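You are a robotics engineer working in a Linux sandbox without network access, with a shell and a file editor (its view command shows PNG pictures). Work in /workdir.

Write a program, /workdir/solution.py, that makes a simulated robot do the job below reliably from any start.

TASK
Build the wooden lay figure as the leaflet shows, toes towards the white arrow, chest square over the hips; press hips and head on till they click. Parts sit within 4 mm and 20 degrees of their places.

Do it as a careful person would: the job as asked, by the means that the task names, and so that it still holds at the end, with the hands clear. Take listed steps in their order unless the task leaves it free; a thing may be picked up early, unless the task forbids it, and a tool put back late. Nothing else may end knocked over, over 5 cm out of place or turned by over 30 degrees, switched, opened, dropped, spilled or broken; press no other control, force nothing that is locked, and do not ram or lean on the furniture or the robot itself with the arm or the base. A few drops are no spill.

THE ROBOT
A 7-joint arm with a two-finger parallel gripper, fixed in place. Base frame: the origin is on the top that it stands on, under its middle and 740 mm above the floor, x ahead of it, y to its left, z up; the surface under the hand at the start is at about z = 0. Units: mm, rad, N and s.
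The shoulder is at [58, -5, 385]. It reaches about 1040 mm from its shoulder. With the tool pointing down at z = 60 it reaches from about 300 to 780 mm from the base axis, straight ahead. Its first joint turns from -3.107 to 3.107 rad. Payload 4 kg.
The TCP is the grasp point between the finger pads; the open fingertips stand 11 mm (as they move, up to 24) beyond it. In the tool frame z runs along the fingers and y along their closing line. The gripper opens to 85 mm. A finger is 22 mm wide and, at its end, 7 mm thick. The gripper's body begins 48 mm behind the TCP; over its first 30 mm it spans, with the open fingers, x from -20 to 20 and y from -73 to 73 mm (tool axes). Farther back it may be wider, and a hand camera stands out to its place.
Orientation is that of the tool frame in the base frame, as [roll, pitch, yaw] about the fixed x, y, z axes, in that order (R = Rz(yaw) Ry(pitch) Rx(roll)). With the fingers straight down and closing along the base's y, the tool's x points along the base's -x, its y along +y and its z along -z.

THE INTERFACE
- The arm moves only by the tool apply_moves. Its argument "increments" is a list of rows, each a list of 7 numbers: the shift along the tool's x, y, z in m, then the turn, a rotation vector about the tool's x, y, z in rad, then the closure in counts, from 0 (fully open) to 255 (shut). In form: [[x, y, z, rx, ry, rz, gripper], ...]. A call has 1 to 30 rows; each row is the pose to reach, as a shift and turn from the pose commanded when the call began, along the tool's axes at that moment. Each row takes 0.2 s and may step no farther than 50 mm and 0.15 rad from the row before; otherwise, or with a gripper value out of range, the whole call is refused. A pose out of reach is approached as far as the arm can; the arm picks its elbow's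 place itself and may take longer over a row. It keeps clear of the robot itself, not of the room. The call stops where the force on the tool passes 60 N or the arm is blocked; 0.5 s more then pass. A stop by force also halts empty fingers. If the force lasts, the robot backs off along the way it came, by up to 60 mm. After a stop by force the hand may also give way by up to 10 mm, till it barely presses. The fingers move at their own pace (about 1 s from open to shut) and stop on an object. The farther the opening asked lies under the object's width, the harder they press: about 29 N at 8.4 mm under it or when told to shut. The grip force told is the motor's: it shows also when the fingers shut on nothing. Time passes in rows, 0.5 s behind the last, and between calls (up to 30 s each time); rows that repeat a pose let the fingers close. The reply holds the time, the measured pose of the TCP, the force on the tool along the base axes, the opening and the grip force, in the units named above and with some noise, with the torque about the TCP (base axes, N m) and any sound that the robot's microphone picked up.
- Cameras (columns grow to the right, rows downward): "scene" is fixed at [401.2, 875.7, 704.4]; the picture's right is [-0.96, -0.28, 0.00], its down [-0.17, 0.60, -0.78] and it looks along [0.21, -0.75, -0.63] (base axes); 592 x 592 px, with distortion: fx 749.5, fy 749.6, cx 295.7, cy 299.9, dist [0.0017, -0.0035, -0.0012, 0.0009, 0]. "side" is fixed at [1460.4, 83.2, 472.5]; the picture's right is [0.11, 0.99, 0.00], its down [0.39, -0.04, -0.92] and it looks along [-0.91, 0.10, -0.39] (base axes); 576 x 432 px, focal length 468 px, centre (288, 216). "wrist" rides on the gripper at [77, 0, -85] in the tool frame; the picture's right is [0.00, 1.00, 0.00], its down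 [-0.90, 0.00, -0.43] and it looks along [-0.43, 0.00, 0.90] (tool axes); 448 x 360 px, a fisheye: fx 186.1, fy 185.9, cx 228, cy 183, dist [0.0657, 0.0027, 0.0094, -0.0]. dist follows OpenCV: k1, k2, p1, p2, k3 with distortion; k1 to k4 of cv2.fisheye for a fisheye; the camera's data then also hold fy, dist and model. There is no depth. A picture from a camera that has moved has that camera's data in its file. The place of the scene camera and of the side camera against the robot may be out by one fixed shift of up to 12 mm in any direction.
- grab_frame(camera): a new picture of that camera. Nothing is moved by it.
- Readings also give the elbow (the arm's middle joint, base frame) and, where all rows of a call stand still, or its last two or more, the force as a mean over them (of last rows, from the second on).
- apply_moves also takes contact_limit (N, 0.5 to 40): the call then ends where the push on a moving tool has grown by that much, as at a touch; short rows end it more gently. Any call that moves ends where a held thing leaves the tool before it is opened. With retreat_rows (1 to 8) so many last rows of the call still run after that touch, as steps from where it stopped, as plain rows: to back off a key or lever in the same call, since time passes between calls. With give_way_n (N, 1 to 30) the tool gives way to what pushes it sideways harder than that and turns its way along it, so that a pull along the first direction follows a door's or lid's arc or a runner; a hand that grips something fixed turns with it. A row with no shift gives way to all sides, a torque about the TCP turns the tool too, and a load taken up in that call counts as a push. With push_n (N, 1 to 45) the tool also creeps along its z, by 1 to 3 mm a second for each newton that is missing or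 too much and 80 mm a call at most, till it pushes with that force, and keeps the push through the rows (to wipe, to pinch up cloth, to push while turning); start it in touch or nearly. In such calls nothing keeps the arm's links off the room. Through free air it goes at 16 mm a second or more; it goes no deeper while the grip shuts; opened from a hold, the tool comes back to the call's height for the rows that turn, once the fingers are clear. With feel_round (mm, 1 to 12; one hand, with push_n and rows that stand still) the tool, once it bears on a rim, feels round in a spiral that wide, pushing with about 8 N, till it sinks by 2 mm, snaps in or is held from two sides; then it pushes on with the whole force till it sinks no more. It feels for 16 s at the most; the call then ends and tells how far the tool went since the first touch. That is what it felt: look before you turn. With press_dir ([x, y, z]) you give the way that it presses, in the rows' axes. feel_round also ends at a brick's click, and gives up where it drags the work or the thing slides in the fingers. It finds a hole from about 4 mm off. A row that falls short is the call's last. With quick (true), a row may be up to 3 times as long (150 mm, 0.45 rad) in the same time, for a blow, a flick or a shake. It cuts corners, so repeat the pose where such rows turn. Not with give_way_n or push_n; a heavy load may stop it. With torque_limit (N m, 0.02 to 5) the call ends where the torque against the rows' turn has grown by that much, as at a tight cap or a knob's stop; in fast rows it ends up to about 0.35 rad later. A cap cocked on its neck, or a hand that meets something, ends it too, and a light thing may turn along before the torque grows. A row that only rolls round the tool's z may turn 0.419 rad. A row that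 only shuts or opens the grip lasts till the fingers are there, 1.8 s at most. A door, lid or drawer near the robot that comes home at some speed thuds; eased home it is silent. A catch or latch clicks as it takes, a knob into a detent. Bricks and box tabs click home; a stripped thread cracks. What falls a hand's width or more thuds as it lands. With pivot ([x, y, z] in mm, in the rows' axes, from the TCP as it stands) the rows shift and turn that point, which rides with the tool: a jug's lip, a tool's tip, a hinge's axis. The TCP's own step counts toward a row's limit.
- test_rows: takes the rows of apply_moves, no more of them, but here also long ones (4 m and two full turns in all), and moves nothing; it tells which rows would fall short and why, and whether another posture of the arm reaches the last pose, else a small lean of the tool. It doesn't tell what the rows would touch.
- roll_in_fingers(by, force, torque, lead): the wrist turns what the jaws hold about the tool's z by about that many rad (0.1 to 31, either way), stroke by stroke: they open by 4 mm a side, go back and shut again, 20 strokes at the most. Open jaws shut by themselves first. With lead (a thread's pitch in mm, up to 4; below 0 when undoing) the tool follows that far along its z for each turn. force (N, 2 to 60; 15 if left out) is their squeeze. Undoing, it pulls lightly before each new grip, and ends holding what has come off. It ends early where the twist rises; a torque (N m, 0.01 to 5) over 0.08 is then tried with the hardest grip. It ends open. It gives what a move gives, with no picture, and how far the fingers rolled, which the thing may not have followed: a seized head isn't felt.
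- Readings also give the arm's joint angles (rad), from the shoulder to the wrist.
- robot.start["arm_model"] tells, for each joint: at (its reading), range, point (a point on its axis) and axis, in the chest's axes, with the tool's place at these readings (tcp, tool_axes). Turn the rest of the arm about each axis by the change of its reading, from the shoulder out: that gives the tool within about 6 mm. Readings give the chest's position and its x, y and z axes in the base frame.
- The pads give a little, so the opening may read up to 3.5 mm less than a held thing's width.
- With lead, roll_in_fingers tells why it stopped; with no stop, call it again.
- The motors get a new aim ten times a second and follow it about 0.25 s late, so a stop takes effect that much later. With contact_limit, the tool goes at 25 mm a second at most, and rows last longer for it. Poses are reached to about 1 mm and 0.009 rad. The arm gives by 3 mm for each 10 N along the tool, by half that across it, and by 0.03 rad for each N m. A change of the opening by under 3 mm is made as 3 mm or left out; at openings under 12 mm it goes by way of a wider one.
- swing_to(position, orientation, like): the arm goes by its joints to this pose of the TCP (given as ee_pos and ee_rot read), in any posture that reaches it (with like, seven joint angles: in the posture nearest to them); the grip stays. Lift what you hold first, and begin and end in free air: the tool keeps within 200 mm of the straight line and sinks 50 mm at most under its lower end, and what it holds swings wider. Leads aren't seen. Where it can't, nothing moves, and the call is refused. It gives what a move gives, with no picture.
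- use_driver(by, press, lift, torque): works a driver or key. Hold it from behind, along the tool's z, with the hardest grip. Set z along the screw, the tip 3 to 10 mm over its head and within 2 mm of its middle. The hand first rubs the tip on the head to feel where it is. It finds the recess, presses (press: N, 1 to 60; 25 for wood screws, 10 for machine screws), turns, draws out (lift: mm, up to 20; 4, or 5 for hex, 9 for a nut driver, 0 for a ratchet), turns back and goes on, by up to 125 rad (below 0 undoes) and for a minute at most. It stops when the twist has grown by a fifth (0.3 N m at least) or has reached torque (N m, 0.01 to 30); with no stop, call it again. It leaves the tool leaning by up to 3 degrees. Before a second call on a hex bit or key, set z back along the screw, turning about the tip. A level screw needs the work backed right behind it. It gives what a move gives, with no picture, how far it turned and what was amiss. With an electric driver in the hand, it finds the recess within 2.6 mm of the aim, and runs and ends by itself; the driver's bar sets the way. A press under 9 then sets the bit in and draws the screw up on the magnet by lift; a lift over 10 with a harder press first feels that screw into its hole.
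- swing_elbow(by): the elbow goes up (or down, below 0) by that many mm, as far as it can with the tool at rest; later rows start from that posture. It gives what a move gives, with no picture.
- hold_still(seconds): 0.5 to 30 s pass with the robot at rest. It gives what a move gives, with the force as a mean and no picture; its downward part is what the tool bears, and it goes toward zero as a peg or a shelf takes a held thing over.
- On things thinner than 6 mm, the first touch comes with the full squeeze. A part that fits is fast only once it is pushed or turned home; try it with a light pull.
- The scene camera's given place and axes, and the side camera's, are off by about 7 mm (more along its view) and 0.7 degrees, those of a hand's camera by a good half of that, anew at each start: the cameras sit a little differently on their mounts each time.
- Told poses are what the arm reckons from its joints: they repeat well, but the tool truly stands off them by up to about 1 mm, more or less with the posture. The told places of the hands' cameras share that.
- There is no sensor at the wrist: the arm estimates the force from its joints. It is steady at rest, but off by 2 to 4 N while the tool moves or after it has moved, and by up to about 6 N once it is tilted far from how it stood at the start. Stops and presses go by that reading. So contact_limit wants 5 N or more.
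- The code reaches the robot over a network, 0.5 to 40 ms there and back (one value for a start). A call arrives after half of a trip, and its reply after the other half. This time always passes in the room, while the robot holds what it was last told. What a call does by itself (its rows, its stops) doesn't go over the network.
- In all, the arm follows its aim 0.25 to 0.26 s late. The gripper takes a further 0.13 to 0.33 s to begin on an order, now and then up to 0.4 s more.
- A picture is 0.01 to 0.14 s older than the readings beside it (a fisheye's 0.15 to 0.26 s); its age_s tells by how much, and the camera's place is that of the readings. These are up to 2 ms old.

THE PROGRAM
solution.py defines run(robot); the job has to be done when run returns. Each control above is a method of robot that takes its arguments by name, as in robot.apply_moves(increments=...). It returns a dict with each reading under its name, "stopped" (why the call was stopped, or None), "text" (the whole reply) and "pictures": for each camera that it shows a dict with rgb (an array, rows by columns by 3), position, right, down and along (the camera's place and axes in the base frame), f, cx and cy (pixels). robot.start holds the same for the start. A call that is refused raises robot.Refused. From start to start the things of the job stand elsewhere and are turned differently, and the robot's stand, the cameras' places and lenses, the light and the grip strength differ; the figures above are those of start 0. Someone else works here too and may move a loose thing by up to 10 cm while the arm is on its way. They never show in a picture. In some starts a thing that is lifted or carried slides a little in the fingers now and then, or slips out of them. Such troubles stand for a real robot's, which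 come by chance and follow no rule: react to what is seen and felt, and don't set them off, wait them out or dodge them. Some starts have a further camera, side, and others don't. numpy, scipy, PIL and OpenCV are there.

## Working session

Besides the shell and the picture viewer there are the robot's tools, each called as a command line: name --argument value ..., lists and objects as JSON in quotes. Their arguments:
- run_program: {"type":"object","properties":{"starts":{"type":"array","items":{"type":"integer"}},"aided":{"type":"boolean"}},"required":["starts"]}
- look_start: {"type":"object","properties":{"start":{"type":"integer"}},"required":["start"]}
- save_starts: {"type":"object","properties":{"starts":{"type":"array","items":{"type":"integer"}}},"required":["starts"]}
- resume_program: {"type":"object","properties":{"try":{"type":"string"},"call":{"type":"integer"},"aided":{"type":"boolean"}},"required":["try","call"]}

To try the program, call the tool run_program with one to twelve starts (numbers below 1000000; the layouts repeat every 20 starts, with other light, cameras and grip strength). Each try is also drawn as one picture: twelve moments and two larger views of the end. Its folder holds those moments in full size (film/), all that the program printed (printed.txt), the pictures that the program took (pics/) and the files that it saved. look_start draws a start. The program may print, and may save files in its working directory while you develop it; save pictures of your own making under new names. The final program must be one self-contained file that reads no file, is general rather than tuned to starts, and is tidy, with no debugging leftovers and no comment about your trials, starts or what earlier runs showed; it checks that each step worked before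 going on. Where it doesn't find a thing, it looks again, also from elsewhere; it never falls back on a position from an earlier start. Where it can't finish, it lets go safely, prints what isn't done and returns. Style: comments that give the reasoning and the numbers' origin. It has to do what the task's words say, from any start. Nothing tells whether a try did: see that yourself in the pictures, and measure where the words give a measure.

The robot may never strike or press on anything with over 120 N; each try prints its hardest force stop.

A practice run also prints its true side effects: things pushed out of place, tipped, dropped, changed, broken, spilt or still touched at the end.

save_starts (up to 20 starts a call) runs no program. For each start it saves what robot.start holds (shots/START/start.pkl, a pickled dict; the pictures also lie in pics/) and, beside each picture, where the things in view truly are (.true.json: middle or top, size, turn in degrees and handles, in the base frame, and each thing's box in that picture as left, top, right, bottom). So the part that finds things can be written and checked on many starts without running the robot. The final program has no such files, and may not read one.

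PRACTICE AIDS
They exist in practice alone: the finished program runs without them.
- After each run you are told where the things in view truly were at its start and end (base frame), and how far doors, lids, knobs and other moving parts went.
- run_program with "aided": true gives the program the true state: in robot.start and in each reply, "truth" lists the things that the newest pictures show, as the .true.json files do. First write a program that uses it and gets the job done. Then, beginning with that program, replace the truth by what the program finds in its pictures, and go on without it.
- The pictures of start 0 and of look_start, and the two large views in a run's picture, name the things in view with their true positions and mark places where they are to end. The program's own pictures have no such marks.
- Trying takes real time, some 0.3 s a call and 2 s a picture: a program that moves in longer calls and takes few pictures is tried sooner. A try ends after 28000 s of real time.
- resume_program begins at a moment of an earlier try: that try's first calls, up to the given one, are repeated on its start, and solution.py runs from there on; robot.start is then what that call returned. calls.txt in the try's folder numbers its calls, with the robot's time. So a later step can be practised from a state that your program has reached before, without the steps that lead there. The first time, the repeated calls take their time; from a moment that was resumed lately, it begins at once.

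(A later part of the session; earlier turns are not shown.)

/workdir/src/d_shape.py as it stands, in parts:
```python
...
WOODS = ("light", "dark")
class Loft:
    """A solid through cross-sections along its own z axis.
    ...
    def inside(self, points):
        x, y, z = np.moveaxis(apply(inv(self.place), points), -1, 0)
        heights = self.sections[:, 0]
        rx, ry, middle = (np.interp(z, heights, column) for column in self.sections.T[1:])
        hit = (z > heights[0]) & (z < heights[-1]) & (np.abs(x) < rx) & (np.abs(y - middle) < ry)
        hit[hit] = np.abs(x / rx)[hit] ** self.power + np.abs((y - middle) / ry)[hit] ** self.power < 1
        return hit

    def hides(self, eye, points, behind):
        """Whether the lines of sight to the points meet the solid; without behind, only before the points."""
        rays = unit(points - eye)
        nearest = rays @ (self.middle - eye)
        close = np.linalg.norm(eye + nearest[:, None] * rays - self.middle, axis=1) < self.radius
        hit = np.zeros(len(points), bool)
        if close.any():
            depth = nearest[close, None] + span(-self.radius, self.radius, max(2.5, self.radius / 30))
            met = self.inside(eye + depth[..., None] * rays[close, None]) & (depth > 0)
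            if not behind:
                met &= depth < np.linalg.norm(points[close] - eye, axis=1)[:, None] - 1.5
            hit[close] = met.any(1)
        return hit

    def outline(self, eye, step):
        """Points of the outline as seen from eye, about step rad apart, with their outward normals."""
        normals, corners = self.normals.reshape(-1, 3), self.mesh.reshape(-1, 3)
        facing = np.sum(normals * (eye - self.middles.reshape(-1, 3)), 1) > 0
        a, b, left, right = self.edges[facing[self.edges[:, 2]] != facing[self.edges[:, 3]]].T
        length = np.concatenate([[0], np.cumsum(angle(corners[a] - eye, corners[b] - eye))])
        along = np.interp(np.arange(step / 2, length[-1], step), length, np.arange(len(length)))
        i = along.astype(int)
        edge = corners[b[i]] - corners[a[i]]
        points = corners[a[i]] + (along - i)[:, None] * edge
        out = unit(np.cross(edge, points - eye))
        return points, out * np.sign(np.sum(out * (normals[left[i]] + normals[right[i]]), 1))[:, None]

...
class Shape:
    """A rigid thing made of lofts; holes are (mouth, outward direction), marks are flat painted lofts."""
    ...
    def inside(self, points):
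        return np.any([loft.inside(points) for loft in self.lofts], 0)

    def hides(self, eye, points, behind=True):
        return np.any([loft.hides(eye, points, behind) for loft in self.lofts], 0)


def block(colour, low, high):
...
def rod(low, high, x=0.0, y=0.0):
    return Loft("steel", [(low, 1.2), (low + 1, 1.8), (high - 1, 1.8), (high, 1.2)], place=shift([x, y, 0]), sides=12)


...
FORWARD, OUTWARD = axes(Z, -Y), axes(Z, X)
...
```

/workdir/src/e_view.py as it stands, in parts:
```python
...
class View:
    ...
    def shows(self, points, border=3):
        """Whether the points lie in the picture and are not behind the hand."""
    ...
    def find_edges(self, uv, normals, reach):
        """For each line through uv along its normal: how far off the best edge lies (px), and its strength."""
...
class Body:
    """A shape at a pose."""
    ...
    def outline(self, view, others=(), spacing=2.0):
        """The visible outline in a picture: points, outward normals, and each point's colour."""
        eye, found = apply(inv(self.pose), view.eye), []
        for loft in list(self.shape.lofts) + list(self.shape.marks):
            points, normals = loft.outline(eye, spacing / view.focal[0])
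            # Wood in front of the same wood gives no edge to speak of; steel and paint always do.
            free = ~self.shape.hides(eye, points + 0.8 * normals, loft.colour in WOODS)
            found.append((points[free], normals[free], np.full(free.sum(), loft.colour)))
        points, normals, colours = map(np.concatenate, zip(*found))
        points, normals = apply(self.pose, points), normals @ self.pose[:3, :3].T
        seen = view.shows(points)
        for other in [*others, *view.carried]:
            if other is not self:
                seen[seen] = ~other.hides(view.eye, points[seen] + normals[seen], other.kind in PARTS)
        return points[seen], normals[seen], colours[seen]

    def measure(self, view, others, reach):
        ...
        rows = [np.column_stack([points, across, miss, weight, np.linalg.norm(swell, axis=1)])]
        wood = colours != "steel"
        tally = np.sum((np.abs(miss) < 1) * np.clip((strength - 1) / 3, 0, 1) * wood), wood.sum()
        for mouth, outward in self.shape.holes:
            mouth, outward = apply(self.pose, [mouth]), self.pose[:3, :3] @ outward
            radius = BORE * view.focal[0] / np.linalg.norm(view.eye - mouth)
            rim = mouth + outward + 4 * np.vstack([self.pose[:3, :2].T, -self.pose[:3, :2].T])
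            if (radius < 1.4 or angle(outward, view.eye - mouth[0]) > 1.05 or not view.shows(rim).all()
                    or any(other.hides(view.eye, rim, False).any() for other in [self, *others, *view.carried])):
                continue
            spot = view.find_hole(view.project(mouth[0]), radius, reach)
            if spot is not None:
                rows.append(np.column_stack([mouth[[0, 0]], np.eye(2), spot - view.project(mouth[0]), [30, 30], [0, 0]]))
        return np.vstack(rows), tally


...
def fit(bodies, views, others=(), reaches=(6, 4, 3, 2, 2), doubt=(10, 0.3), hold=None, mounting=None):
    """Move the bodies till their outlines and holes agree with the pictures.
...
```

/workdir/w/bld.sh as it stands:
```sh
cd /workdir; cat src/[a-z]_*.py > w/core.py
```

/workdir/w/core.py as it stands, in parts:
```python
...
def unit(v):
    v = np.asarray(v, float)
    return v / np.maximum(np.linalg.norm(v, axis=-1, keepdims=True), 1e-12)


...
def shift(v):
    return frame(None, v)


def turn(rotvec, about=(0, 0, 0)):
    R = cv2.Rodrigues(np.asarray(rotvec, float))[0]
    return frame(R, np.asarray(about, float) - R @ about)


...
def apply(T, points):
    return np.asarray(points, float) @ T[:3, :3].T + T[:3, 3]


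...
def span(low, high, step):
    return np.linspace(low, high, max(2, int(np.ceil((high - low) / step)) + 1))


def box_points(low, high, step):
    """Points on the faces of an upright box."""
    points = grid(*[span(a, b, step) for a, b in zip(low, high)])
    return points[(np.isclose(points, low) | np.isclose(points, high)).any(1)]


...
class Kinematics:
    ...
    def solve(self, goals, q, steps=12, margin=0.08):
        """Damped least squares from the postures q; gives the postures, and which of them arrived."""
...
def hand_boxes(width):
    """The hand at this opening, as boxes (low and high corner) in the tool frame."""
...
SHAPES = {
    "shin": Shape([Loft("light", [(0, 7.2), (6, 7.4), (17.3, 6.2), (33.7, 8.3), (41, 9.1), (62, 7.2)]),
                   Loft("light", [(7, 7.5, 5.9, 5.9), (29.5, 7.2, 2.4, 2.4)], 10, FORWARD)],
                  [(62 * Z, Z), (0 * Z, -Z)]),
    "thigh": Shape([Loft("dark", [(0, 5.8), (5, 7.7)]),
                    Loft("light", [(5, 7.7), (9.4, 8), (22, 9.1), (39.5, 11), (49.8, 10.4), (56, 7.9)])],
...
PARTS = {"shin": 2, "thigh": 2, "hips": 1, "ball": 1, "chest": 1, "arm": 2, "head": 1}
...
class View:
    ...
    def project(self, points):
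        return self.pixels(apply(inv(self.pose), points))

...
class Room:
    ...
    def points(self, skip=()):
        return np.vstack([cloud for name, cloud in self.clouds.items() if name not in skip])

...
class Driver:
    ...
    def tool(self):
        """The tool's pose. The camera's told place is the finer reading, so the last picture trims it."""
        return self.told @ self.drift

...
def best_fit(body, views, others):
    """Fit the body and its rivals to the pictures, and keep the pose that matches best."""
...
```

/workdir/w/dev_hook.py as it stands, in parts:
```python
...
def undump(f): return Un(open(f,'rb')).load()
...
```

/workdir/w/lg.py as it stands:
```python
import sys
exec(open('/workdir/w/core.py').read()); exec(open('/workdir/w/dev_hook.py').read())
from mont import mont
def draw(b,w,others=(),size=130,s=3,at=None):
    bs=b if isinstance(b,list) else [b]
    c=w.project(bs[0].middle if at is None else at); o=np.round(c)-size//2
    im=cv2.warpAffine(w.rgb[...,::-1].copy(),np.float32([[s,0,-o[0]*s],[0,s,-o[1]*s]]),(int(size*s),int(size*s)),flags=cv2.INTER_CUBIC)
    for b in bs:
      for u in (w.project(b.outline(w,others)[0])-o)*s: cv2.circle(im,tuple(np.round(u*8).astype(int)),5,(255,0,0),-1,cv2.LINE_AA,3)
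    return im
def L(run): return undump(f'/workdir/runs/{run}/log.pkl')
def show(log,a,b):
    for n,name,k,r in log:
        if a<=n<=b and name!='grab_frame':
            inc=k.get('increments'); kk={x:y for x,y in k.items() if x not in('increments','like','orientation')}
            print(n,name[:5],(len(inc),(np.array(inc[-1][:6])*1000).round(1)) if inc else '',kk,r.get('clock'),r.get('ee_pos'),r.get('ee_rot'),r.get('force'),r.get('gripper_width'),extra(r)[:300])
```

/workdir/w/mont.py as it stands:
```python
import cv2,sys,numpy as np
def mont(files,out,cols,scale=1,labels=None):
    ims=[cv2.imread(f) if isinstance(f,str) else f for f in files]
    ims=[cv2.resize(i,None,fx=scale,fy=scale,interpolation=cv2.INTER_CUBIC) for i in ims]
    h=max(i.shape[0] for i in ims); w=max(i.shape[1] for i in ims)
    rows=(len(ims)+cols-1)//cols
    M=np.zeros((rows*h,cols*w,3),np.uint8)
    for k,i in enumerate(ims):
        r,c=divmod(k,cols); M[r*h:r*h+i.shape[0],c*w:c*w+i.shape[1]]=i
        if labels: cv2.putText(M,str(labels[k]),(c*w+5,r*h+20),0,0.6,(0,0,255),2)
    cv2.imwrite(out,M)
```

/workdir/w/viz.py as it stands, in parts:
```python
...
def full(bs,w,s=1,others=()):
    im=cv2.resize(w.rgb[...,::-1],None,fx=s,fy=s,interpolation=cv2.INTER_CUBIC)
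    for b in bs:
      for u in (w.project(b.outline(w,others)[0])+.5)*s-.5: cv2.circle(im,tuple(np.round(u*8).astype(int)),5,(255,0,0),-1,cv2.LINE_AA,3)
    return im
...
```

View /workdir/w/a.png

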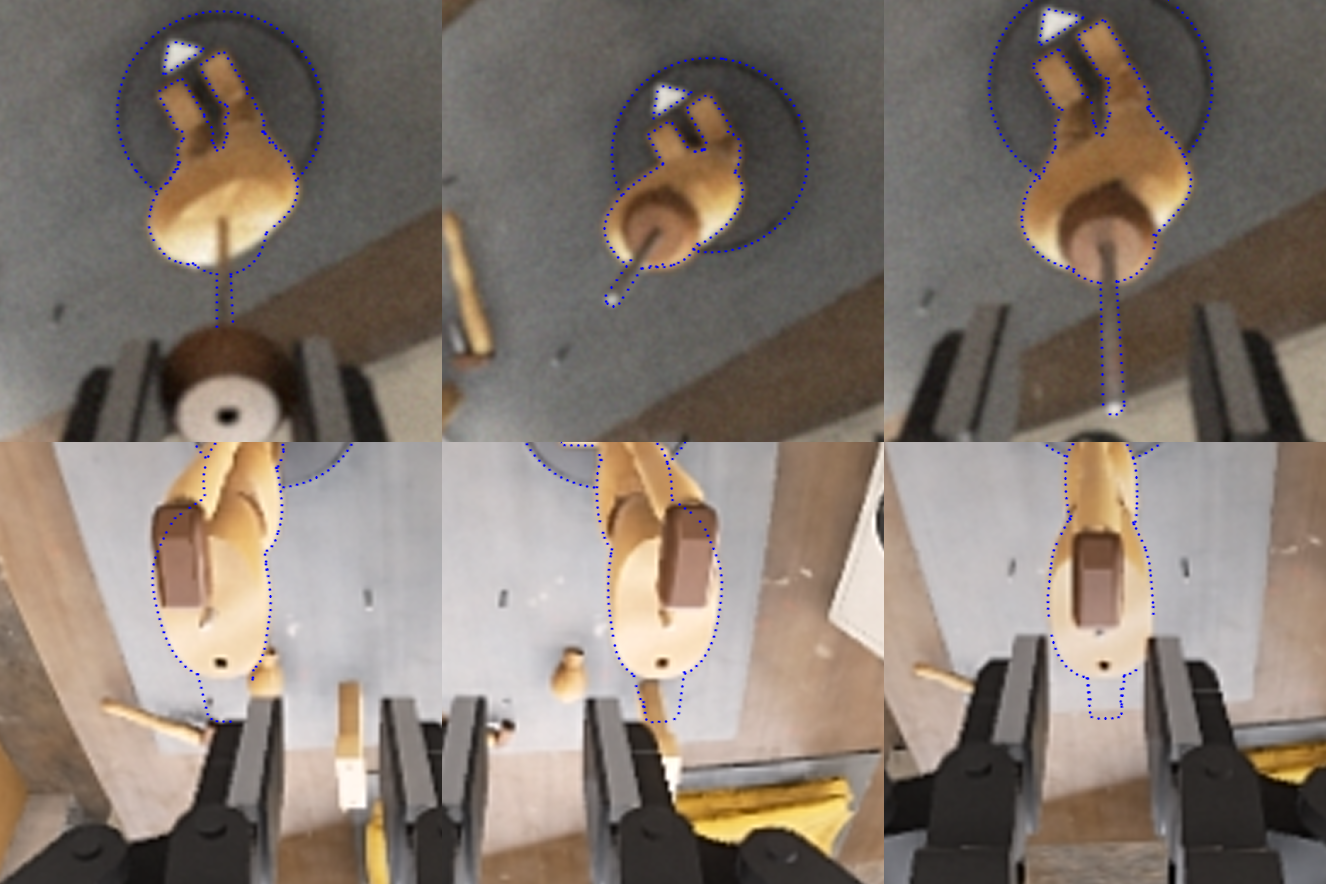

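```bash
cd /workdir/w; cat > t1.py <<'E'
from lg import *
D=L('014_start39'); S={}
for n,name,k,r in D['log']:
    for t in r.get('truth',[]) or []:
        if 'figure' in t['name']: S[t['name']]=t
for k,t in S.items(): print(k,t['size'],t['centre'],t['foot_top_z'],t['tilt'])
for k in PARTS: print(k,2*SHAPES[k].half,SHAPES[k].middle)
E
python t1.py; grep -h " width" ../runs/014_*/notes.txt | awk '{printf "%s/%s ", $3,$4}' | tr ' ' '\n' | sort -t/ -k2,2n | tr '\n' ' '; echo; cat shp.py | head -60
```

```text
figure shin [18.0, 39.0, 62.0] [580.0, 94.0, 56.0] [25.0, 87.0] 0
figure thigh [22.0, 22.0, 56.0] [554.0, 105.0, 115.0] [87.0, 143.0] 0
figure waist ball [27.0, 27.0, 16.0] [563.0, 96.0, 179.0] [171.0, 187.0] 0
figure chest [58.0, 35.0, 50.0] [563.0, 96.0, 212.0] [187.0, 237.0] 0
figure arm [31.0, 14.0, 106.0] [544.0, 118.0, 196.0] [143.0, 250.0] 2
figure hips [52.0, 31.0, 102.0] [563.0, 96.0, 194.0] [143.0, 246.0] 0
figure head [28.0, 28.0, 43.0] [563.0, 95.0, 259.0] [237.0, 282.0] 4
figure stand [110.0, 110.0, 141.0] [563.0, 96.0, 80.0] [9.0, 150.0] 0
lay figure board [640.0, 270.0, 109.0] [576.0, 110.0, 55.0] [0.0, 109.0] 0
lay figure leaflet [420.0, 193.0, 265.0] [382.0, -139.0, 133.0] [0.0, 265.0] 0
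shin [18.2 38.6 62. ] [  0.  -10.2  31. ]
thigh [22. 22. 56.] [ 0.  0. 28.]
hips [ 52.2  31.4 102. ] [ 0.  0. 51.]
ball [26. 26. 16.] [0. 0. 8.]
chest [56.8 34.6 50. ] [ 0.  0. 25.]
arm [ 30.1  14.6 105.2] [  9.55   0.   -41.2 ]
head [28.2 28.2 43. ] [ 0.   0.  21.5]
14.0/11.4 14.0/11.4 14.0/11.4 14.0/11.4 14.1/11.4 14.1/11.4 14.1/11.4 12.2/12.4 12.5/12.4 17.6/18.2 17.6/18.2 17.9/18.2 17.9/18.2 18.0/18.2 18.0/18.2 18.0/18.2 18.0/18.2 18.0/18.2 18.0/18.2 18.0/18.2 18.0/18.2 18.0/18.2 18.0/18.2 18.0/18.2 18.4/18.2 21.6/22.0 21.6/22.0 22.0/22.0 22.0/22.0 22.0/22.0 22.0/22.0 22.0/22.0 22.0/22.0 22.0/22.0 22.1/22.0 22.1/22.0 22.1/22.0 22.1/22.0 22.1/22.0 26.3/26.0 26.4/26.0 26.4/26.0 26.9/26.0 27.9/28.0 28.1/28.0 28.4/28.0 28.8/28.0 29.5/28.0 29.6/28.0 29.7/28.0 27.3/28.2 27.4/28.2 34.3/34.6 34.3/34.6 34.4/34.6 34.6/34.6 53.3/41.87 43.9/43.78 51.5/52.2 51.5/52.2 51.6/52.2 51.8/52.2 51.8/52.2 51.9/52.2 52.0/52.2 52.0/52.2 52.1/52.2 56.0/56.0 
from core import *
import core,pickle,sys
from mont import *
np.set_printoptions(suppress=True,precision=2,linewidth=170)
FWD=axes(Z,-Y)   # loft z -> -y, loft y -> z
OUT=axes(Z,X)
def shin(p): return [Loft('light',[(0,p[0]),(p[1],p[2]),(p[3],p[4]),(p[5],p[6]),(p[7],p[8]),(62,p[9])]),
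   Loft('light',[(p[10],p[11],p[12],p[12]),(p[13],p[14],p[15],p[15])],10,FWD)]
def thigh(p): return [Loft('dark',[(0,p[0]),(p[1],p[2])]),Loft('light',[(p[1],p[2]),(p[3],p[4]),(p[5],p[6]),(p[7],p[8]),(p[9],p[10]),(56,p[11])])]
def ball(p): return [Loft('dark',[(0,p[0]),(p[1],p[2]),(8,p[3]),(16-p[1],p[2]),(16,p[0])])]
def chest(p): return [Loft('light',[(0,p[0],p[1]),(p[2],p[3],p[4]),(p[5],p[6],p[7]),(50,p[8],p[9])],p[10])]
def hips(p): return [Loft('light',[(0,p[0],p[1]),(p[2],p[3],p[4]),(p[5],p[6],p[7]),(p[8],p[9],p[10])],p[11]),Loft('steel',[(p[8],p[12]),(100.5,p[12]),(102,1)],sides=16)]
def head(p): return [Loft('light',[(0,p[0]),(p[1],p[2]),(p[3],p[4]),(p[5],p[6]),(p[7],p[8]),(p[9],p[10]),(p[11],p[12]),(43,p[13])])]
def arm(p): return [Loft('light',[(p[0],p[1]),(p[2],p[3]),(p[4],p[5]),(p[6],p[7]),(p[8],p[9]),(p[10],p[11]),(p[12],p[13]),(p[14],p[15])],place=shift(X*p[16])),
   Loft('dark',[(p[17],p[18]-1,p[19]-1,p[19]),(p[17]+1.5,p[18],p[19],p[19]),(p[20],p[18],p[19],p[19]),(p[21],p[18]-1,p[22],p[22])],6,OUT),Loft('steel',[(p[23],1.2),(p[23]+1,p[24]),(0,p[24])],sides=16)]
def stand(p): return [Loft('black',[(9,55),(p[0],55),(p[1],p[2])],sides=96)]+[Loft('steel',[(p[1],p[3]),(p[4]-1.5,p[3]),(p[4],1)],place=shift(X*s*p[5]),sides=16) for s in(-1,1)]+[Loft('white',[(p[6],p[7],.15),(p[8],.1,.15)],20,shift(Z*p[1])@FWD)]
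G=dict(shin=(shin,[6.5,7,7.2,17,6.3,33,8.5,42,9,7.2,6,8,6.5,30,8,2.5]),thigh=(thigh,[6,4,8,9,7.5,22,9.5,40,11,49,10.5,8.3]),ball=(ball,[9,3.5,12.3,13.5]),
 chest=(chest,[18,12,14,23,15,32,28.5,17.5,28,16,2.5]),hips=(hips,[24,14,6,26,15.5,18,24,15,28,18,11,2.5,2]),head=(head,[5.5,8,5.5,9,8,16,12,26,14,34,12.5,40,8.5,4]),
 arm=(arm,[-94,3,-88,5.5,-80,5.5,-74,4.3,-52,6,-44,5.2,-14,7.2,1,6,17.5,-6.5,6.5,6,14,21.5,3.5,-22,2]),stand=(stand,[19,22,52,2,150,12,36,11,49]))
HOLES=dict(shin=[([0,0,62],Z)],thigh=[([0,0,56],Z)],ball=[([0,0,16],Z)],chest=[([x,0,50],Z) for x in(-21,0,21)],hips=[([x,0,0],-Z) for x in(-12,12)],head=[([0,0,0],-Z)])
core.BORE=2.4; core.PARTS=['shin','thigh','ball','chest','hips','head','arm']
def mk(k,p):
    L=G[k][0](p); return Shape([l for l in L if l.colour!='white'],HOLES.get(k,()),[l for l in L if l.colour=='white'],step=4)
core.SHAPES={k:mk(k,G[k][1]) for k in G}
def draw(b,w,others=(),size=130,s=3):
    c=w.project(b.middle); o=np.round(c)-size//2
    im=cv2.warpAffine(w.rgb[...,::-1].copy(),np.float32([[s,0,-o[0]*s],[0,s,-o[1]*s]]),(size*s,size*s),flags=cv2.INTER_CUBIC)
    for u in (w.project(b.outline(w,others)[0])-o)*s: cv2.circle(im,tuple(np.round(u*8).astype(int)),6,(255,0,0),-1,cv2.LINE_AA,3)
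    return im
def shapefit(k,p,bodies,views,others,rounds=(4,3,2,2),prior=.3):
    p=np.array(p,float);p0=p.copy()
    for reach in rounds:
        core.SHAPES[k]=mk(k,p)
        obs=[]
        for i,b in enumerate(bodies):
            b.shape=core.SHAPES[k]
            for w in views[i]:
                pts,n,col=b.outline(w,others,2.)
                if len(pts)<8: continue
                uv=w.project(pts);ac=unit(w.project(pts+.1*n)-uv);m,s=w.find_edges(uv,ac,reach)
                obs.append((i,w,uv+ac*m[:,None],uv,ac,col,np.sqrt(np.clip((s-1.5)/8,0,1))))
        def poses(x): return [b.pose@shift(y[:3])@turn(y[3:]/30) for b,y in zip(bodies,x[len(p):].reshape(-1,6))]
        def res(x):
            L=G[k][0](x[:len(p)]);out=[(x[:len(p)]-p0)*prior,x[len(p):]*.1];P=poses(x)
            for i,w,e,uv,ac,col,wt in obs:
                eye=apply(inv(P[i]),w.eye);r=np.zeros(len(e))
                for c in set(col):
                    o=[l.outline(eye,1/186) for l in L if l.colour==c];pt=apply(P[i],np.vstack([a for a,_ in o]));n=np.vstack([a for _,a in o])@P[i][:3,:3].T
                    u=w.project(pt);a=unit(w.project(pt+.1*n)-u);s=col==c
                    j=cKDTree(np.c_[u,a*3]).query(np.c_[uv[s],ac[s]*3])[1]; r[s]=((e[s]-u[j])*a[j]).sum(1)
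                out.append(r*wt)
            return np.concatenate(out)
        x=np.r_[p,np.zeros(6*len(bodies))];r=res(x)
        J=np.array([(res(x+.15*e)-res(x-.15*e))/.3 for e in np.eye(len(x))]).T; J=np.clip(J,-4,4)
        d=np.zeros(len(x))
        for it in range(6):
            w_=1/(1+((r+J@d)/.7)**2)**2; w_[:len(x)]=1; d=-np.linalg.solve(J.T@(J*w_[:,None])+.5*np.eye(len(x)),J.T@(r*w_))
        for b,P in zip(bodies,poses(x+d)): b.pose=P
        p=(x+d)[:len(p)]
    core.SHAPES[k]=mk(k,p)
```

```bash
cd /workdir/w; cat > t1.py <<'E'
from lg import *
ims=[]
def crop(v,p,size=110,s=4):
    c=v.project(np.array(p,float)); o=np.round(c)-size//2
    return cv2.warpAffine(v.rgb[...,::-1].copy(),np.float32([[s,0,-o[0]*s],[0,s,-o[1]*s]]),(int(size*s),int(size*s)),flags=cv2.INTER_CUBIC)
D=L('014_start39'); V={v.n:v for v in D['views']}; log={x[0]:x[3] for x in D['log']}
print([n for n in V if 447<n<700])
def at(n,name):
    return min((np.array(t['centre']) for t in log[n]['truth'] if name in t['name']),key=lambda c:np.linalg.norm(c-V[n].tool[:3,3]))
ns=sorted(V)
for n0,name,dz in ((461,'arm',0),(492,'arm',0),(529,'arm',35),(663,'arm',35),(677,'head',0),(894,'head',-10)):
    n=max(k for k in ns if k<=n0); ims.append(crop(V[n],at(n,name)+Z*dz,size=150 if name=='arm' else 90,s=440/150 if name=='arm' else 440/90))
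mont(ims,'a.png',3)
E
python t1.py
```

```text
[453, 457, 460, 463, 470, 475, 483, 487, 490, 493, 500, 507, 510, 513, 523, 526, 529, 534, 537, 540, 547, 551, 557, 560, 567, 570, 573, 578, 581, 584, 591, 599, 602, 609, 612, 615, 623, 627, 630, 637, 644, 647, 650, 657, 660, 663, 667, 671, 674, 677, 684, 693, 696, 699]
```

View /workdir/w/a.png

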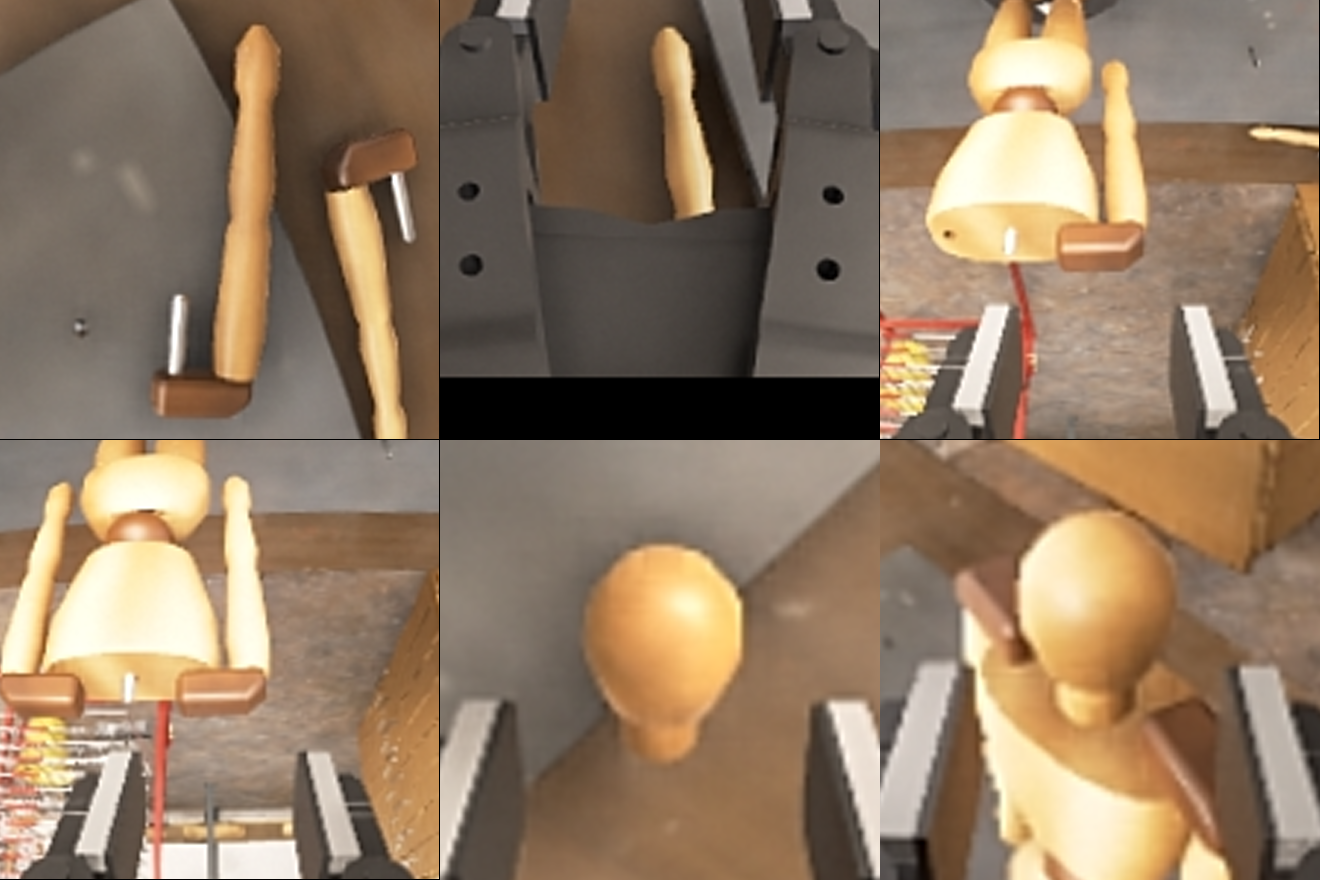

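```bash
cd /workdir/w; python - <<'E'
f='/workdir/src/e_view.py'; s=open(f).read()
a='''                seen[seen] = ~other.hides(view.eye, points[seen] + normals[seen], other.kind in PARTS)
'''
b='''                seen[seen] = ~other.hides(view.eye, points[seen] + normals[seen], colours[seen])
'''
assert a in s; s=s.replace(a,b)
a='''            # Wood in front of the same wood gives no edge to speak of; steel and paint always do.
            free = ~self.shape.hides(eye, points + 0.8 * normals, loft.colour in WOODS)
'''
b='''            free = ~self.shape.hides(eye, points + 0.8 * normals, loft.colour)
'''
assert a in s; s=s.replace(a,b)
a='''    def hides(self, eye, points, behind=True):
        back = inv(self.pose)
        return self.shape.hides(apply(back, eye), apply(back, points), behind)
'''
b='''    def hides(self, eye, points, colours=""):
        back = inv(self.pose)
        return self.shape.hides(apply(back, eye), apply(back, points), colours)
'''
assert a in s; s=s.replace(a,b)
s=s.replace("other.hides(view.eye, rim, False)","other.hides(view.eye, rim)")
open(f,'w').write(s)
f='/workdir/src/d_shape.py'; s=open(f).read()
a=s[s.index('    def hides(self, eye, points, behind):'):s.index('    def outline(self, eye, step):')]
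b='''    def hides(self, eye, points, colours):
        """Whether the solid stands before the points; or behind those of its own wood, where no edge shows."""
        rays = unit(points - eye)
        nearest = rays @ (self.middle - eye)
        close = np.linalg.norm(eye + nearest[:, None] * rays - self.middle, axis=1) < self.radius
        hit = np.zeros(len(points), bool)
        if close.any():
            alike = np.logical_and(self.colour in WOODS, np.asarray(colours) == self.colour)
            farthest = np.where(alike, np.inf, np.linalg.norm(points - eye, axis=1) - 1.5)[close, None]
            depth = nearest[close, None] + span(-self.radius, self.radius, max(2.5, self.radius / 30))
            hit[close] = (self.inside(eye + depth[..., None] * rays[close, None]) & (depth > 0) & (depth < farthest)).any(1)
        return hit

'''
s=s.replace(a,b.replace("alike =","same =").replace("np.where(alike,","np.where(same,"))
a='''    def hides(self, eye, points, behind=True):
        return np.any([loft.hides(eye, points, behind) for loft in self.lofts], 0)'''
b='''    def hides(self, eye, points, colours):
        return np.any([loft.hides(eye, points, colours) for loft in self.lofts], 0)'''
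assert a in s; s=s.replace(a,b); open(f,'w').write(s)
E
sh bld.sh; cat > shp2.py <<'E'
from lg import *
import glob,re
def ball(p): return [Loft('dark',[(0,p[0]),(p[1],p[2]),(p[4],p[5]),(8,p[3]),(16-p[4],p[5]),(16-p[1],p[2]),(16,p[0])])]
def chest(p): return [Loft('light',[(0,p[0],p[1]),(p[2],p[3],p[4]),(p[5],p[6],p[7]),(p[11],p[12],p[13]),(50,p[8],p[9])],p[10])]
def hips(p): return [Loft('light',[(0,p[0],p[1]),(p[2],p[3],p[4]),(p[5],p[6],p[7]),(p[8],p[9],p[10])],p[11]),rod(27,102)]
def head(p): return [Loft('light',[(0,p[0]),(p[1],p[2]),(p[3],p[4]),(p[5],p[6]),(p[7],p[8]),(p[14],p[15]),(p[9],p[10]),(p[11],p[12]),(43,p[13])])]
def arm(p): return [Loft('light',[(p[0],p[1]),(p[2],p[3]),(p[4],p[5]),(p[6],p[7]),(p[8],p[9]),(p[10],p[11]),(p[12],p[13]),(p[14],p[15])],place=shift(X*p[16])),
   Loft('dark',[(p[17],p[18]-1,p[19]-1,p[19]),(p[17]+1.2,p[18],p[19],p[19]),(p[20],p[18],p[19],p[19]),(p[21],p[24],p[22],p[25])],8,OUTWARD),rod(p[23],.5)]
G=dict(ball=(ball,[9,2,11.2,13.4,5,12.9]),chest=(chest,[18.3,10.8,13.3,22.8,13.8,33.5,28.6,17.3,28,16.5,2.6,43,29,17.4]),
 hips=(hips,[23.1,14.1,4.5,26.1,15.7,14.8,25.8,15.1,27.7,18.7,10.7,2.7]),head=(head,[5.8,7.8,6.1,9.7,7.7,15.4,11.7,22,13.6,34.1,13.3,39.9,9.6,4.2,28,14.1]),
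 arm=(arm,[-93.8,2.6,-88.2,5.5,-79.4,5.6,-73.5,4.2,-52.5,6.2,-46.3,5.4,-12.6,7.1,0,6,17.3,-6.3,7,6,15.6,22.5,3.6,-22,5,3.8]))
def mk(k,p): return Shape(G[k][0](p),SHAPES[k].holes,step=4)
def instances(kind,runs):
    out=[]
    for run in runs:
        D=L(run); V={v.n:v for v in D['views']}
        cks=sorted(int(re.findall(r'ck(\d+)',f)[0]) for f in glob.glob(f'/workdir/runs/{run}/ck*.pkl'))
        for l in open(f'/workdir/runs/{run}/notes.txt'):
            w=l.split()
            if len(w)>4 and w[1] in('take','seated') and w[2]==kind and float(w[4])>.7:
                n=int(w[0]); vs=[V[k] for k in sorted(V) if k<=n][-int(w[3]):]
                if w[1]=='take':
                    job=undump(f'/workdir/runs/{run}/ck{max(c for c in cks if c<n)}.pkl')
                    b=min((p for p in job.loose if p.kind==kind),key=lambda p:np.linalg.norm(p.middle-vs[-1].tool[:3,3]))
                else:
                    if n not in cks: continue
                    job=undump(f'/workdir/runs/{run}/ck{n}.pkl')
                    b=min((p for p in job.figure.bodies if p.kind==kind),key=lambda p:np.linalg.norm(p.middle-vs[-1].tool[:3,3]))
                for v in vs: v.mounting=job.driver.mountings['wrist']
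                others=[o for o in job.bodies if o is not b and np.linalg.norm(o.middle-b.middle)<200]
                if w[1]=='take': best_fit(b,vs,others)
                out.append((b,vs,others))
    return out
def shapefit(k,p,I,rounds=(3,2,2),prior=.5):
    p=np.array(p,float);p0=p.copy()
    for reach in rounds:
        S=mk(k,p); obs=[]
        for i,(b,vs,others) in enumerate(I):
            b.shape=S
            for w in vs:
                pts,n,col=b.outline(w,others,2.)
                if len(pts)<8: continue
                uv=w.project(pts);ac=unit(w.project(pts+.1*n)-uv);m,s=w.find_edges(uv,ac,reach)
                obs.append((i,w,uv+ac*m[:,None],uv,ac,col,np.sqrt(np.clip((s-1.5)/8,0,1))))
        def res(Ls,P,which=None):
            out=[]
            for i,w,e,uv,ac,col,wt in obs:
                r=np.zeros(len(e))
                if which is None or which==i:
                  eye=apply(inv(P[i]),w.eye)
                  for c in set(col):
                    o=[l.outline(eye,1/186) for l in Ls if l.colour==c];pt=apply(P[i],np.vstack([a for a,_ in o]));n=np.vstack([a for _,a in o])@P[i][:3,:3].T
                    u=w.project(pt);a=unit(w.project(pt+.1*n)-u);s=col==c
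                    j=cKDTree(np.c_[u,a*3]).query(np.c_[uv[s],ac[s]*3])[1]; r[s]=((e[s]-u[j])*a[j]).sum(1)
                out.append(r*wt)
            return np.concatenate(out)
        P=[b.pose for b,_,_ in I]; L0=G[k][0](p); r=res(L0,P); cols=[]
        for e in np.eye(len(p)): cols.append((res(G[k][0](p+.15*e),P)-res(G[k][0](p-.15*e),P))/.3)
        mv=lambda T,y: T@shift(y[:3])@turn(y[3:]/30)
        for i in range(len(I)):
            for e in np.eye(6): cols.append((res(L0,[mv(T,.15*e) for T in P],i)-res(L0,[mv(T,-.15*e) for T in P],i))/.3)
        J=np.clip(np.array(cols).T,-4,4); d=np.zeros(J.shape[1]); pr=np.r_[np.full(len(p),prior**-2),np.full(6*len(I),.3)]; b0=np.r_[p-p0,np.zeros(6*len(I))]
        for it in range(6):
            w_=1/(1+((r+J@d)/.7)**2)**2; d=-np.linalg.solve(J.T@(J*w_[:,None])+np.diag(pr),J.T@(r*w_)+pr*b0)
        for (b,_,_),y in zip(I,d[len(p):].reshape(-1,6)): b.pose=mv(b.pose,y)
        p=p+d[:len(p)]
    S=mk(k,p)
    for b,_,_ in I: b.shape=S
    return p
if __name__=='__main__':
    runs=['014_start39','014_start22','014_start1','014_start27']
    for k in sys.argv[1:]:
        I=instances(k,runs)[:12]; m0=[fit([Body(k,b.pose)],vs,o,(2,2),(1,.03))[0] for b,vs,o in I]
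        p=shapefit(k,G[k][1],I,prior=1.0)
        print(k,len(I),p.round(1).tolist()); print(np.array(m0)); print(np.array([fit([b],vs,o,(2,2),(1,.03))[0] for b,vs,o in I]))
        mont([draw(b,vs[j],o,size=int(2.4*b.shape.radius*186/np.linalg.norm(vs[j].eye-b.middle)),s=300/int(2.4*b.shape.radius*186/np.linalg.norm(vs[j].eye-b.middle))) for b,vs,o in I[:8] for j in(0,)],f'sh_{k}.png',4)
E
(timeout 550 python shp2.py arm > o1.txt 2>&1 &) ; timeout 550 python shp2.py head ball chest hips; sleep 5; cat o1.txt
```

```text
head 7 [6.2, 8.1, 5.5, 10.2, 7.4, 15.4, 10.9, 22.5, 13.3, 34.0, 13.3, 40.4, 9.1, 3.7, 27.9, 14.0]
[0.9  0.97 0.78 0.82 0.8  0.91 0.9 ]
[0.93 0.97 0.83 0.88 0.86 0.93 0.93]
ball 7 [9.0, 2.1, 10.9, 13.2, 4.7, 12.5]
[1.   1.   0.97 0.97 1.   0.97 0.96]
[1.   1.   0.98 0.97 1.   0.57 0.96]
chest 8 [18.3, 11.4, 13.3, 23.1, 13.9, 32.6, 28.2, 17.0, 28.5, 17.2, 2.6, 44.9, 29.0, 17.5]
[1.   0.99 1.   0.97 1.   1.   0.99 0.99]
[1.   1.   1.   0.99 1.   1.   1.   0.98]
hips 11 [22.7, 13.7, 4.5, 26.0, 15.8, 14.6, 25.9, 15.7, 27.0, 19.6, 11.4, 2.6]
[0.96 0.97 0.99 0.98 0.99 1.   0.97 0.98 0.91 0.98 0.93]
[0.97 0.97 1.   0.97 0.99 1.   0.97 0.98 0.88 0.98 0.95]
arm 12 [-94.1, 2.2, -88.3, 5.4, -79.4, 5.5, -73.3, 4.3, -52.9, 6.1, -46.2, 5.4, -13.0, 7.3, -0.4, 6.1, 17.6, -5.3, 6.8, 5.5, 16.0, 21.5, 3.4, -22.1, 5.3, 3.2]
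[0.99 1.   0.92 0.85 0.89 0.95 0.93 0.98 0.98 0.91 0.75 0.65]
[0.98 1.   0.98 0.92 0.92 0.97 0.96 0.99 0.99 0.96 1.   0.94]
```

```bash
cd /workdir/w; python -c "
import cv2,numpy as np
a=cv2.imread('sh_head.png');b=cv2.imread('sh_arm.png'); print(a.shape,b.shape)
w=min(a.shape[1],b.shape[1]); cv2.imwrite('a.png',np.vstack([a[:,:w],b[:,:w]]))"
```

```text
(600, 1200, 3) (600, 1200, 3)
```

View /workdir/w/a.png

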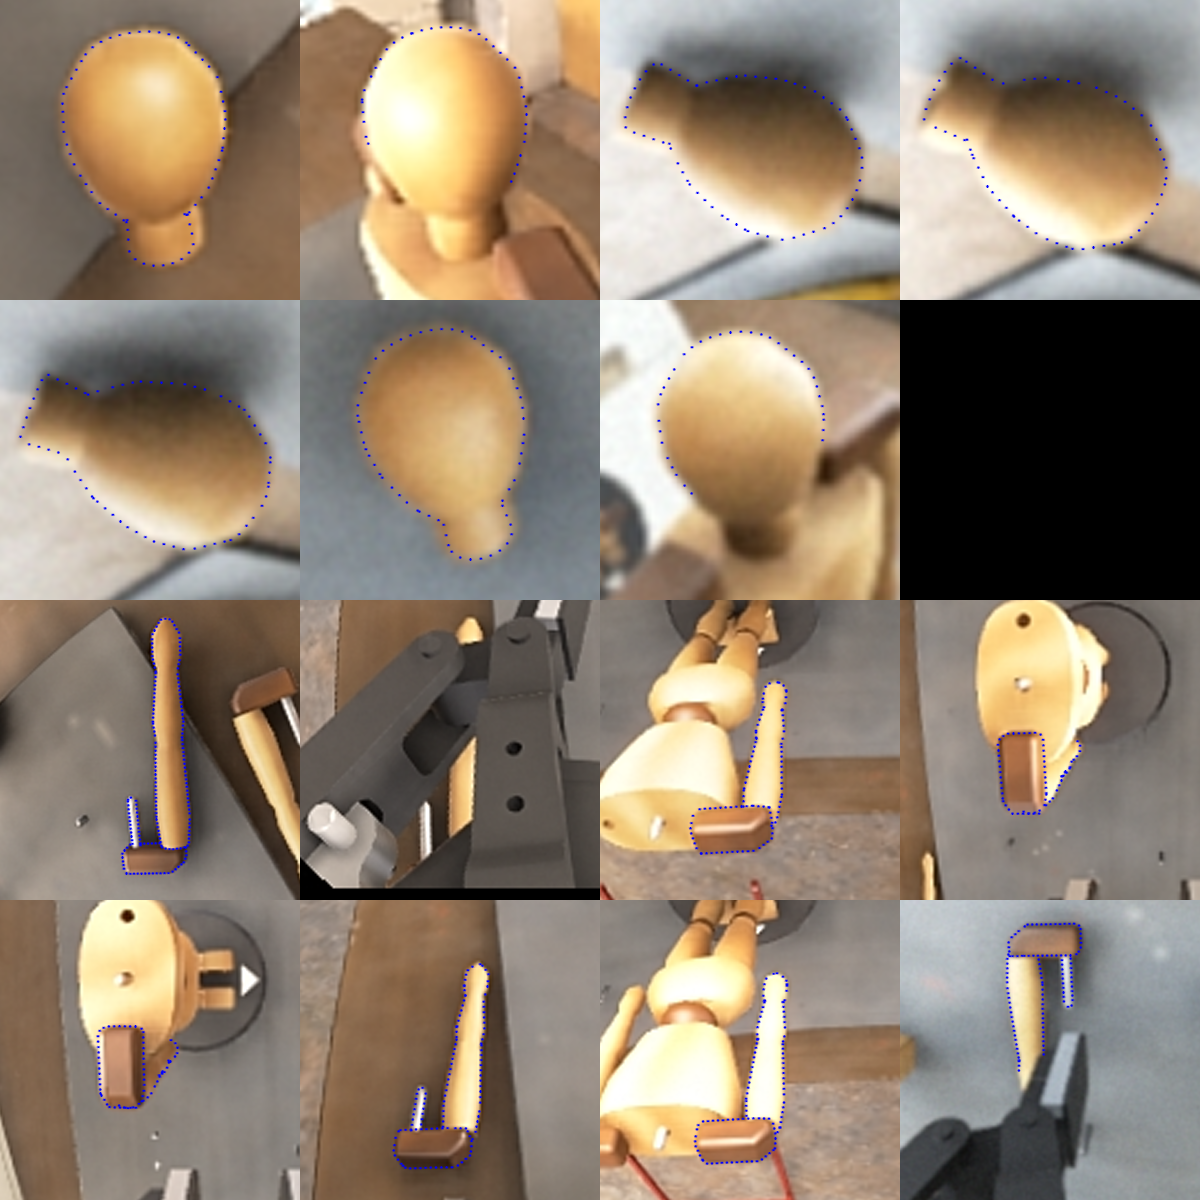

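```bash
cd /workdir/w; cat > t1.py <<'E'
from lg import *
ims=[]
def crop(v,p,mm=60,px=300):
    size=mm*186/np.linalg.norm(v.eye-p); s=px/size
    c=v.project(np.array(p,float)); o=c-size/2
    return cv2.warpAffine(v.rgb[...,::-1].copy(),np.float32([[s,0,-o[0]*s],[0,s,-o[1]*s]]),(px,px),flags=cv2.INTER_LANCZOS4)
for run,ns in (('014_start39',(671,674,677,684,699,894)),('014_start22',(848,851,858,871))):
  D=L(run); V={v.n:v for v in D['views']}; log={x[0]:x[3] for x in D['log']}
  for n0 in ns:
    n=max(k for k in V if k<=n0); ims.append(crop(V[n],[np.array(t['centre']) for t in log[n]['truth'] if 'head' in t['name']][0]))
mont(ims,'a.png',5)
E
python t1.py
```

```text
(no output)
```

View /workdir/w/a.png

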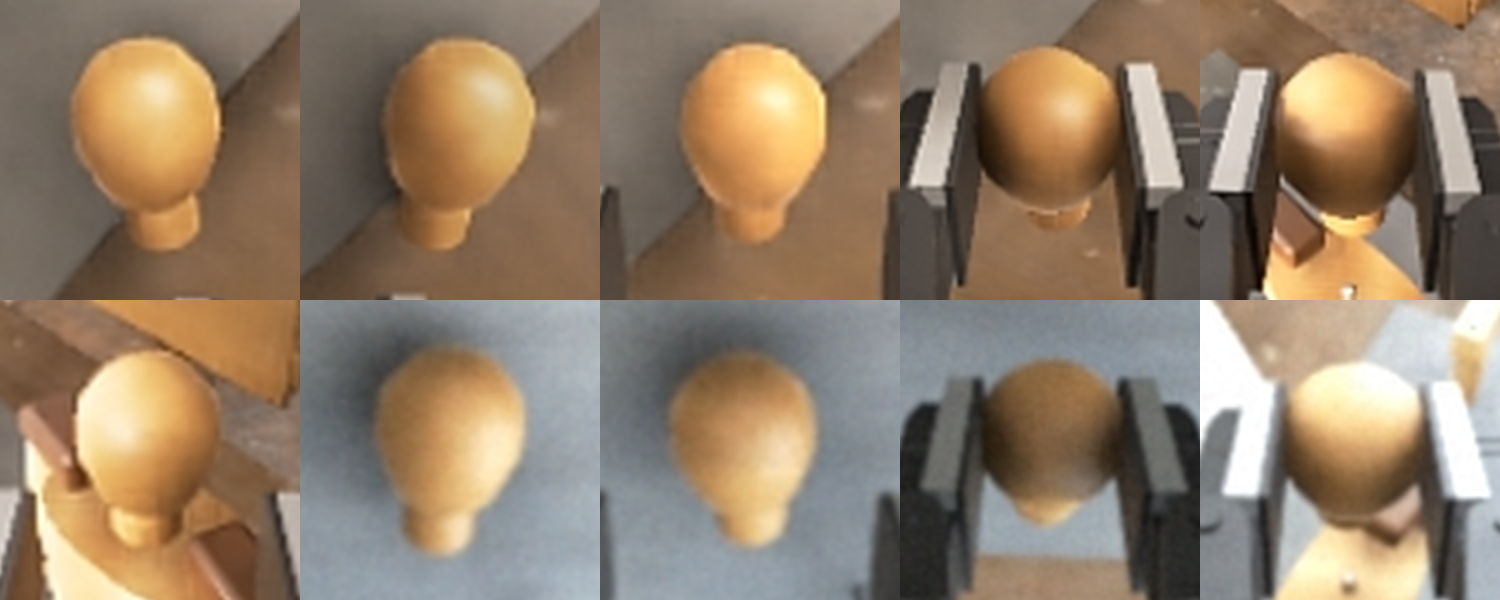

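```bash
cd /workdir/w; cat > t1.py <<'E'
from lg import *
D=L('014_start39'); V={v.n:v for v in D['views']}
def wire(v,boxes,s=1.7):
    im=cv2.resize(v.rgb[...,::-1].copy(),None,fx=s,fy=s,interpolation=cv2.INTER_CUBIC)
    for lo,hi in boxes:
        uv=(v.project(apply(v.tool,box_points(lo,hi,4)))+.5)*s-.5
        cv2.polylines(im,[cv2.convexHull(np.int32(uv*8))],True,(255,0,0),1,cv2.LINE_AA,3)
    return im[int(130*s):,int(70*s):int(380*s)]
if __name__=='__main__':
  ws={}
  for n,v in V.items(): ws.setdefault(int(v.width),n)
  print(ws)
  mont([wire(V[ws[k]],hand_boxes(V[ws[k]].width)[:10]) for k in (14,27,46,63)],'a.png',2)
E
python t1.py
```

```text
Traceback (most recent call last):
  File "/workdir/w/t1.py", line 11, in <module>
    for n,v in V.items(): ws.setdefault(int(v.width),n)
                                        ~~~^^^^^^^^^
TypeError: int() argument must be a string, a bytes-like object or a real number, not 'NoneType'
```

View /workdir/w/a.png

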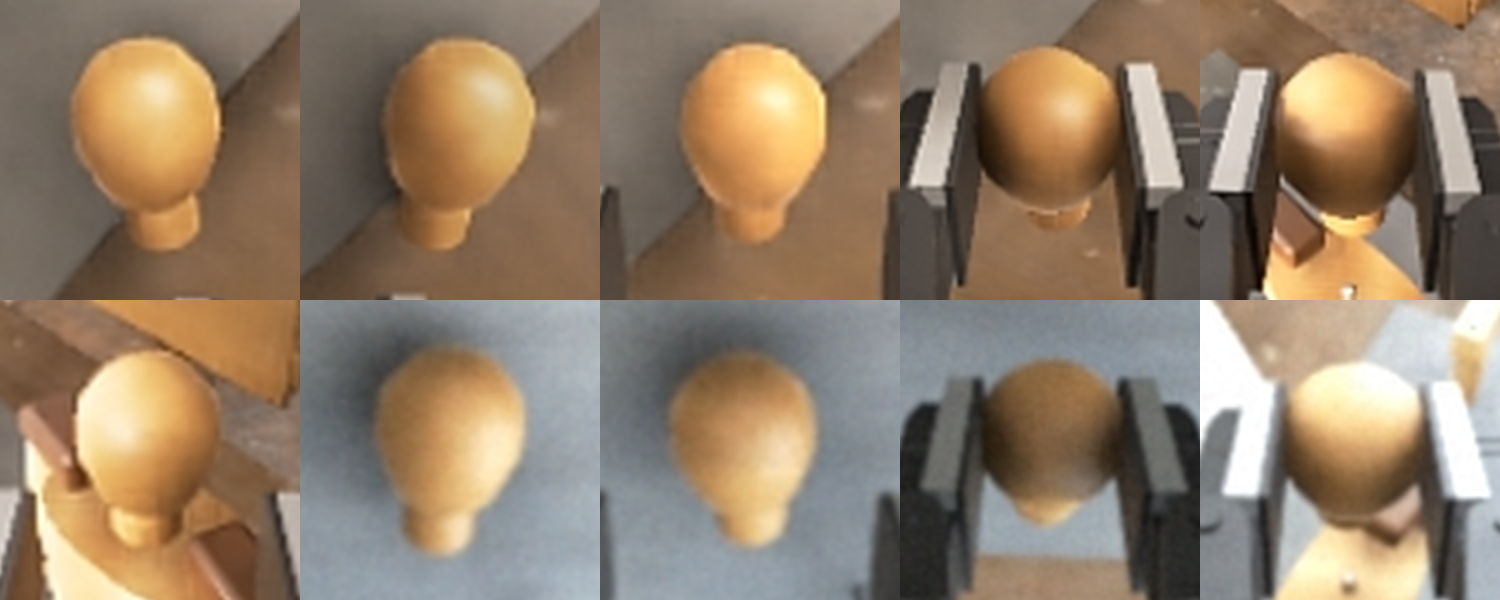

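```bash
cd /workdir/w; sed -i 's/ws.setdefault(int(v.width),n)/ws.setdefault(int(v.width or 0),n)/; s/for k in (14,27,46,63)/for k in [min(ws,key=lambda x:abs(x-t)) for t in (14,27,46,63)]/' t1.py; python t1.py
```

```text
{85: 3, 0: 5, 29: 66, 18: 83, 24: 106, 30: 118, 17: 165, 33: 194, 22: 211, 28: 232, 64: 294, 51: 311, 58: 343, 38: 357, 26: 374, 46: 403, 34: 420, 40: 441, 27: 500, 14: 547, 20: 567, 36: 623, 35: 657}
```

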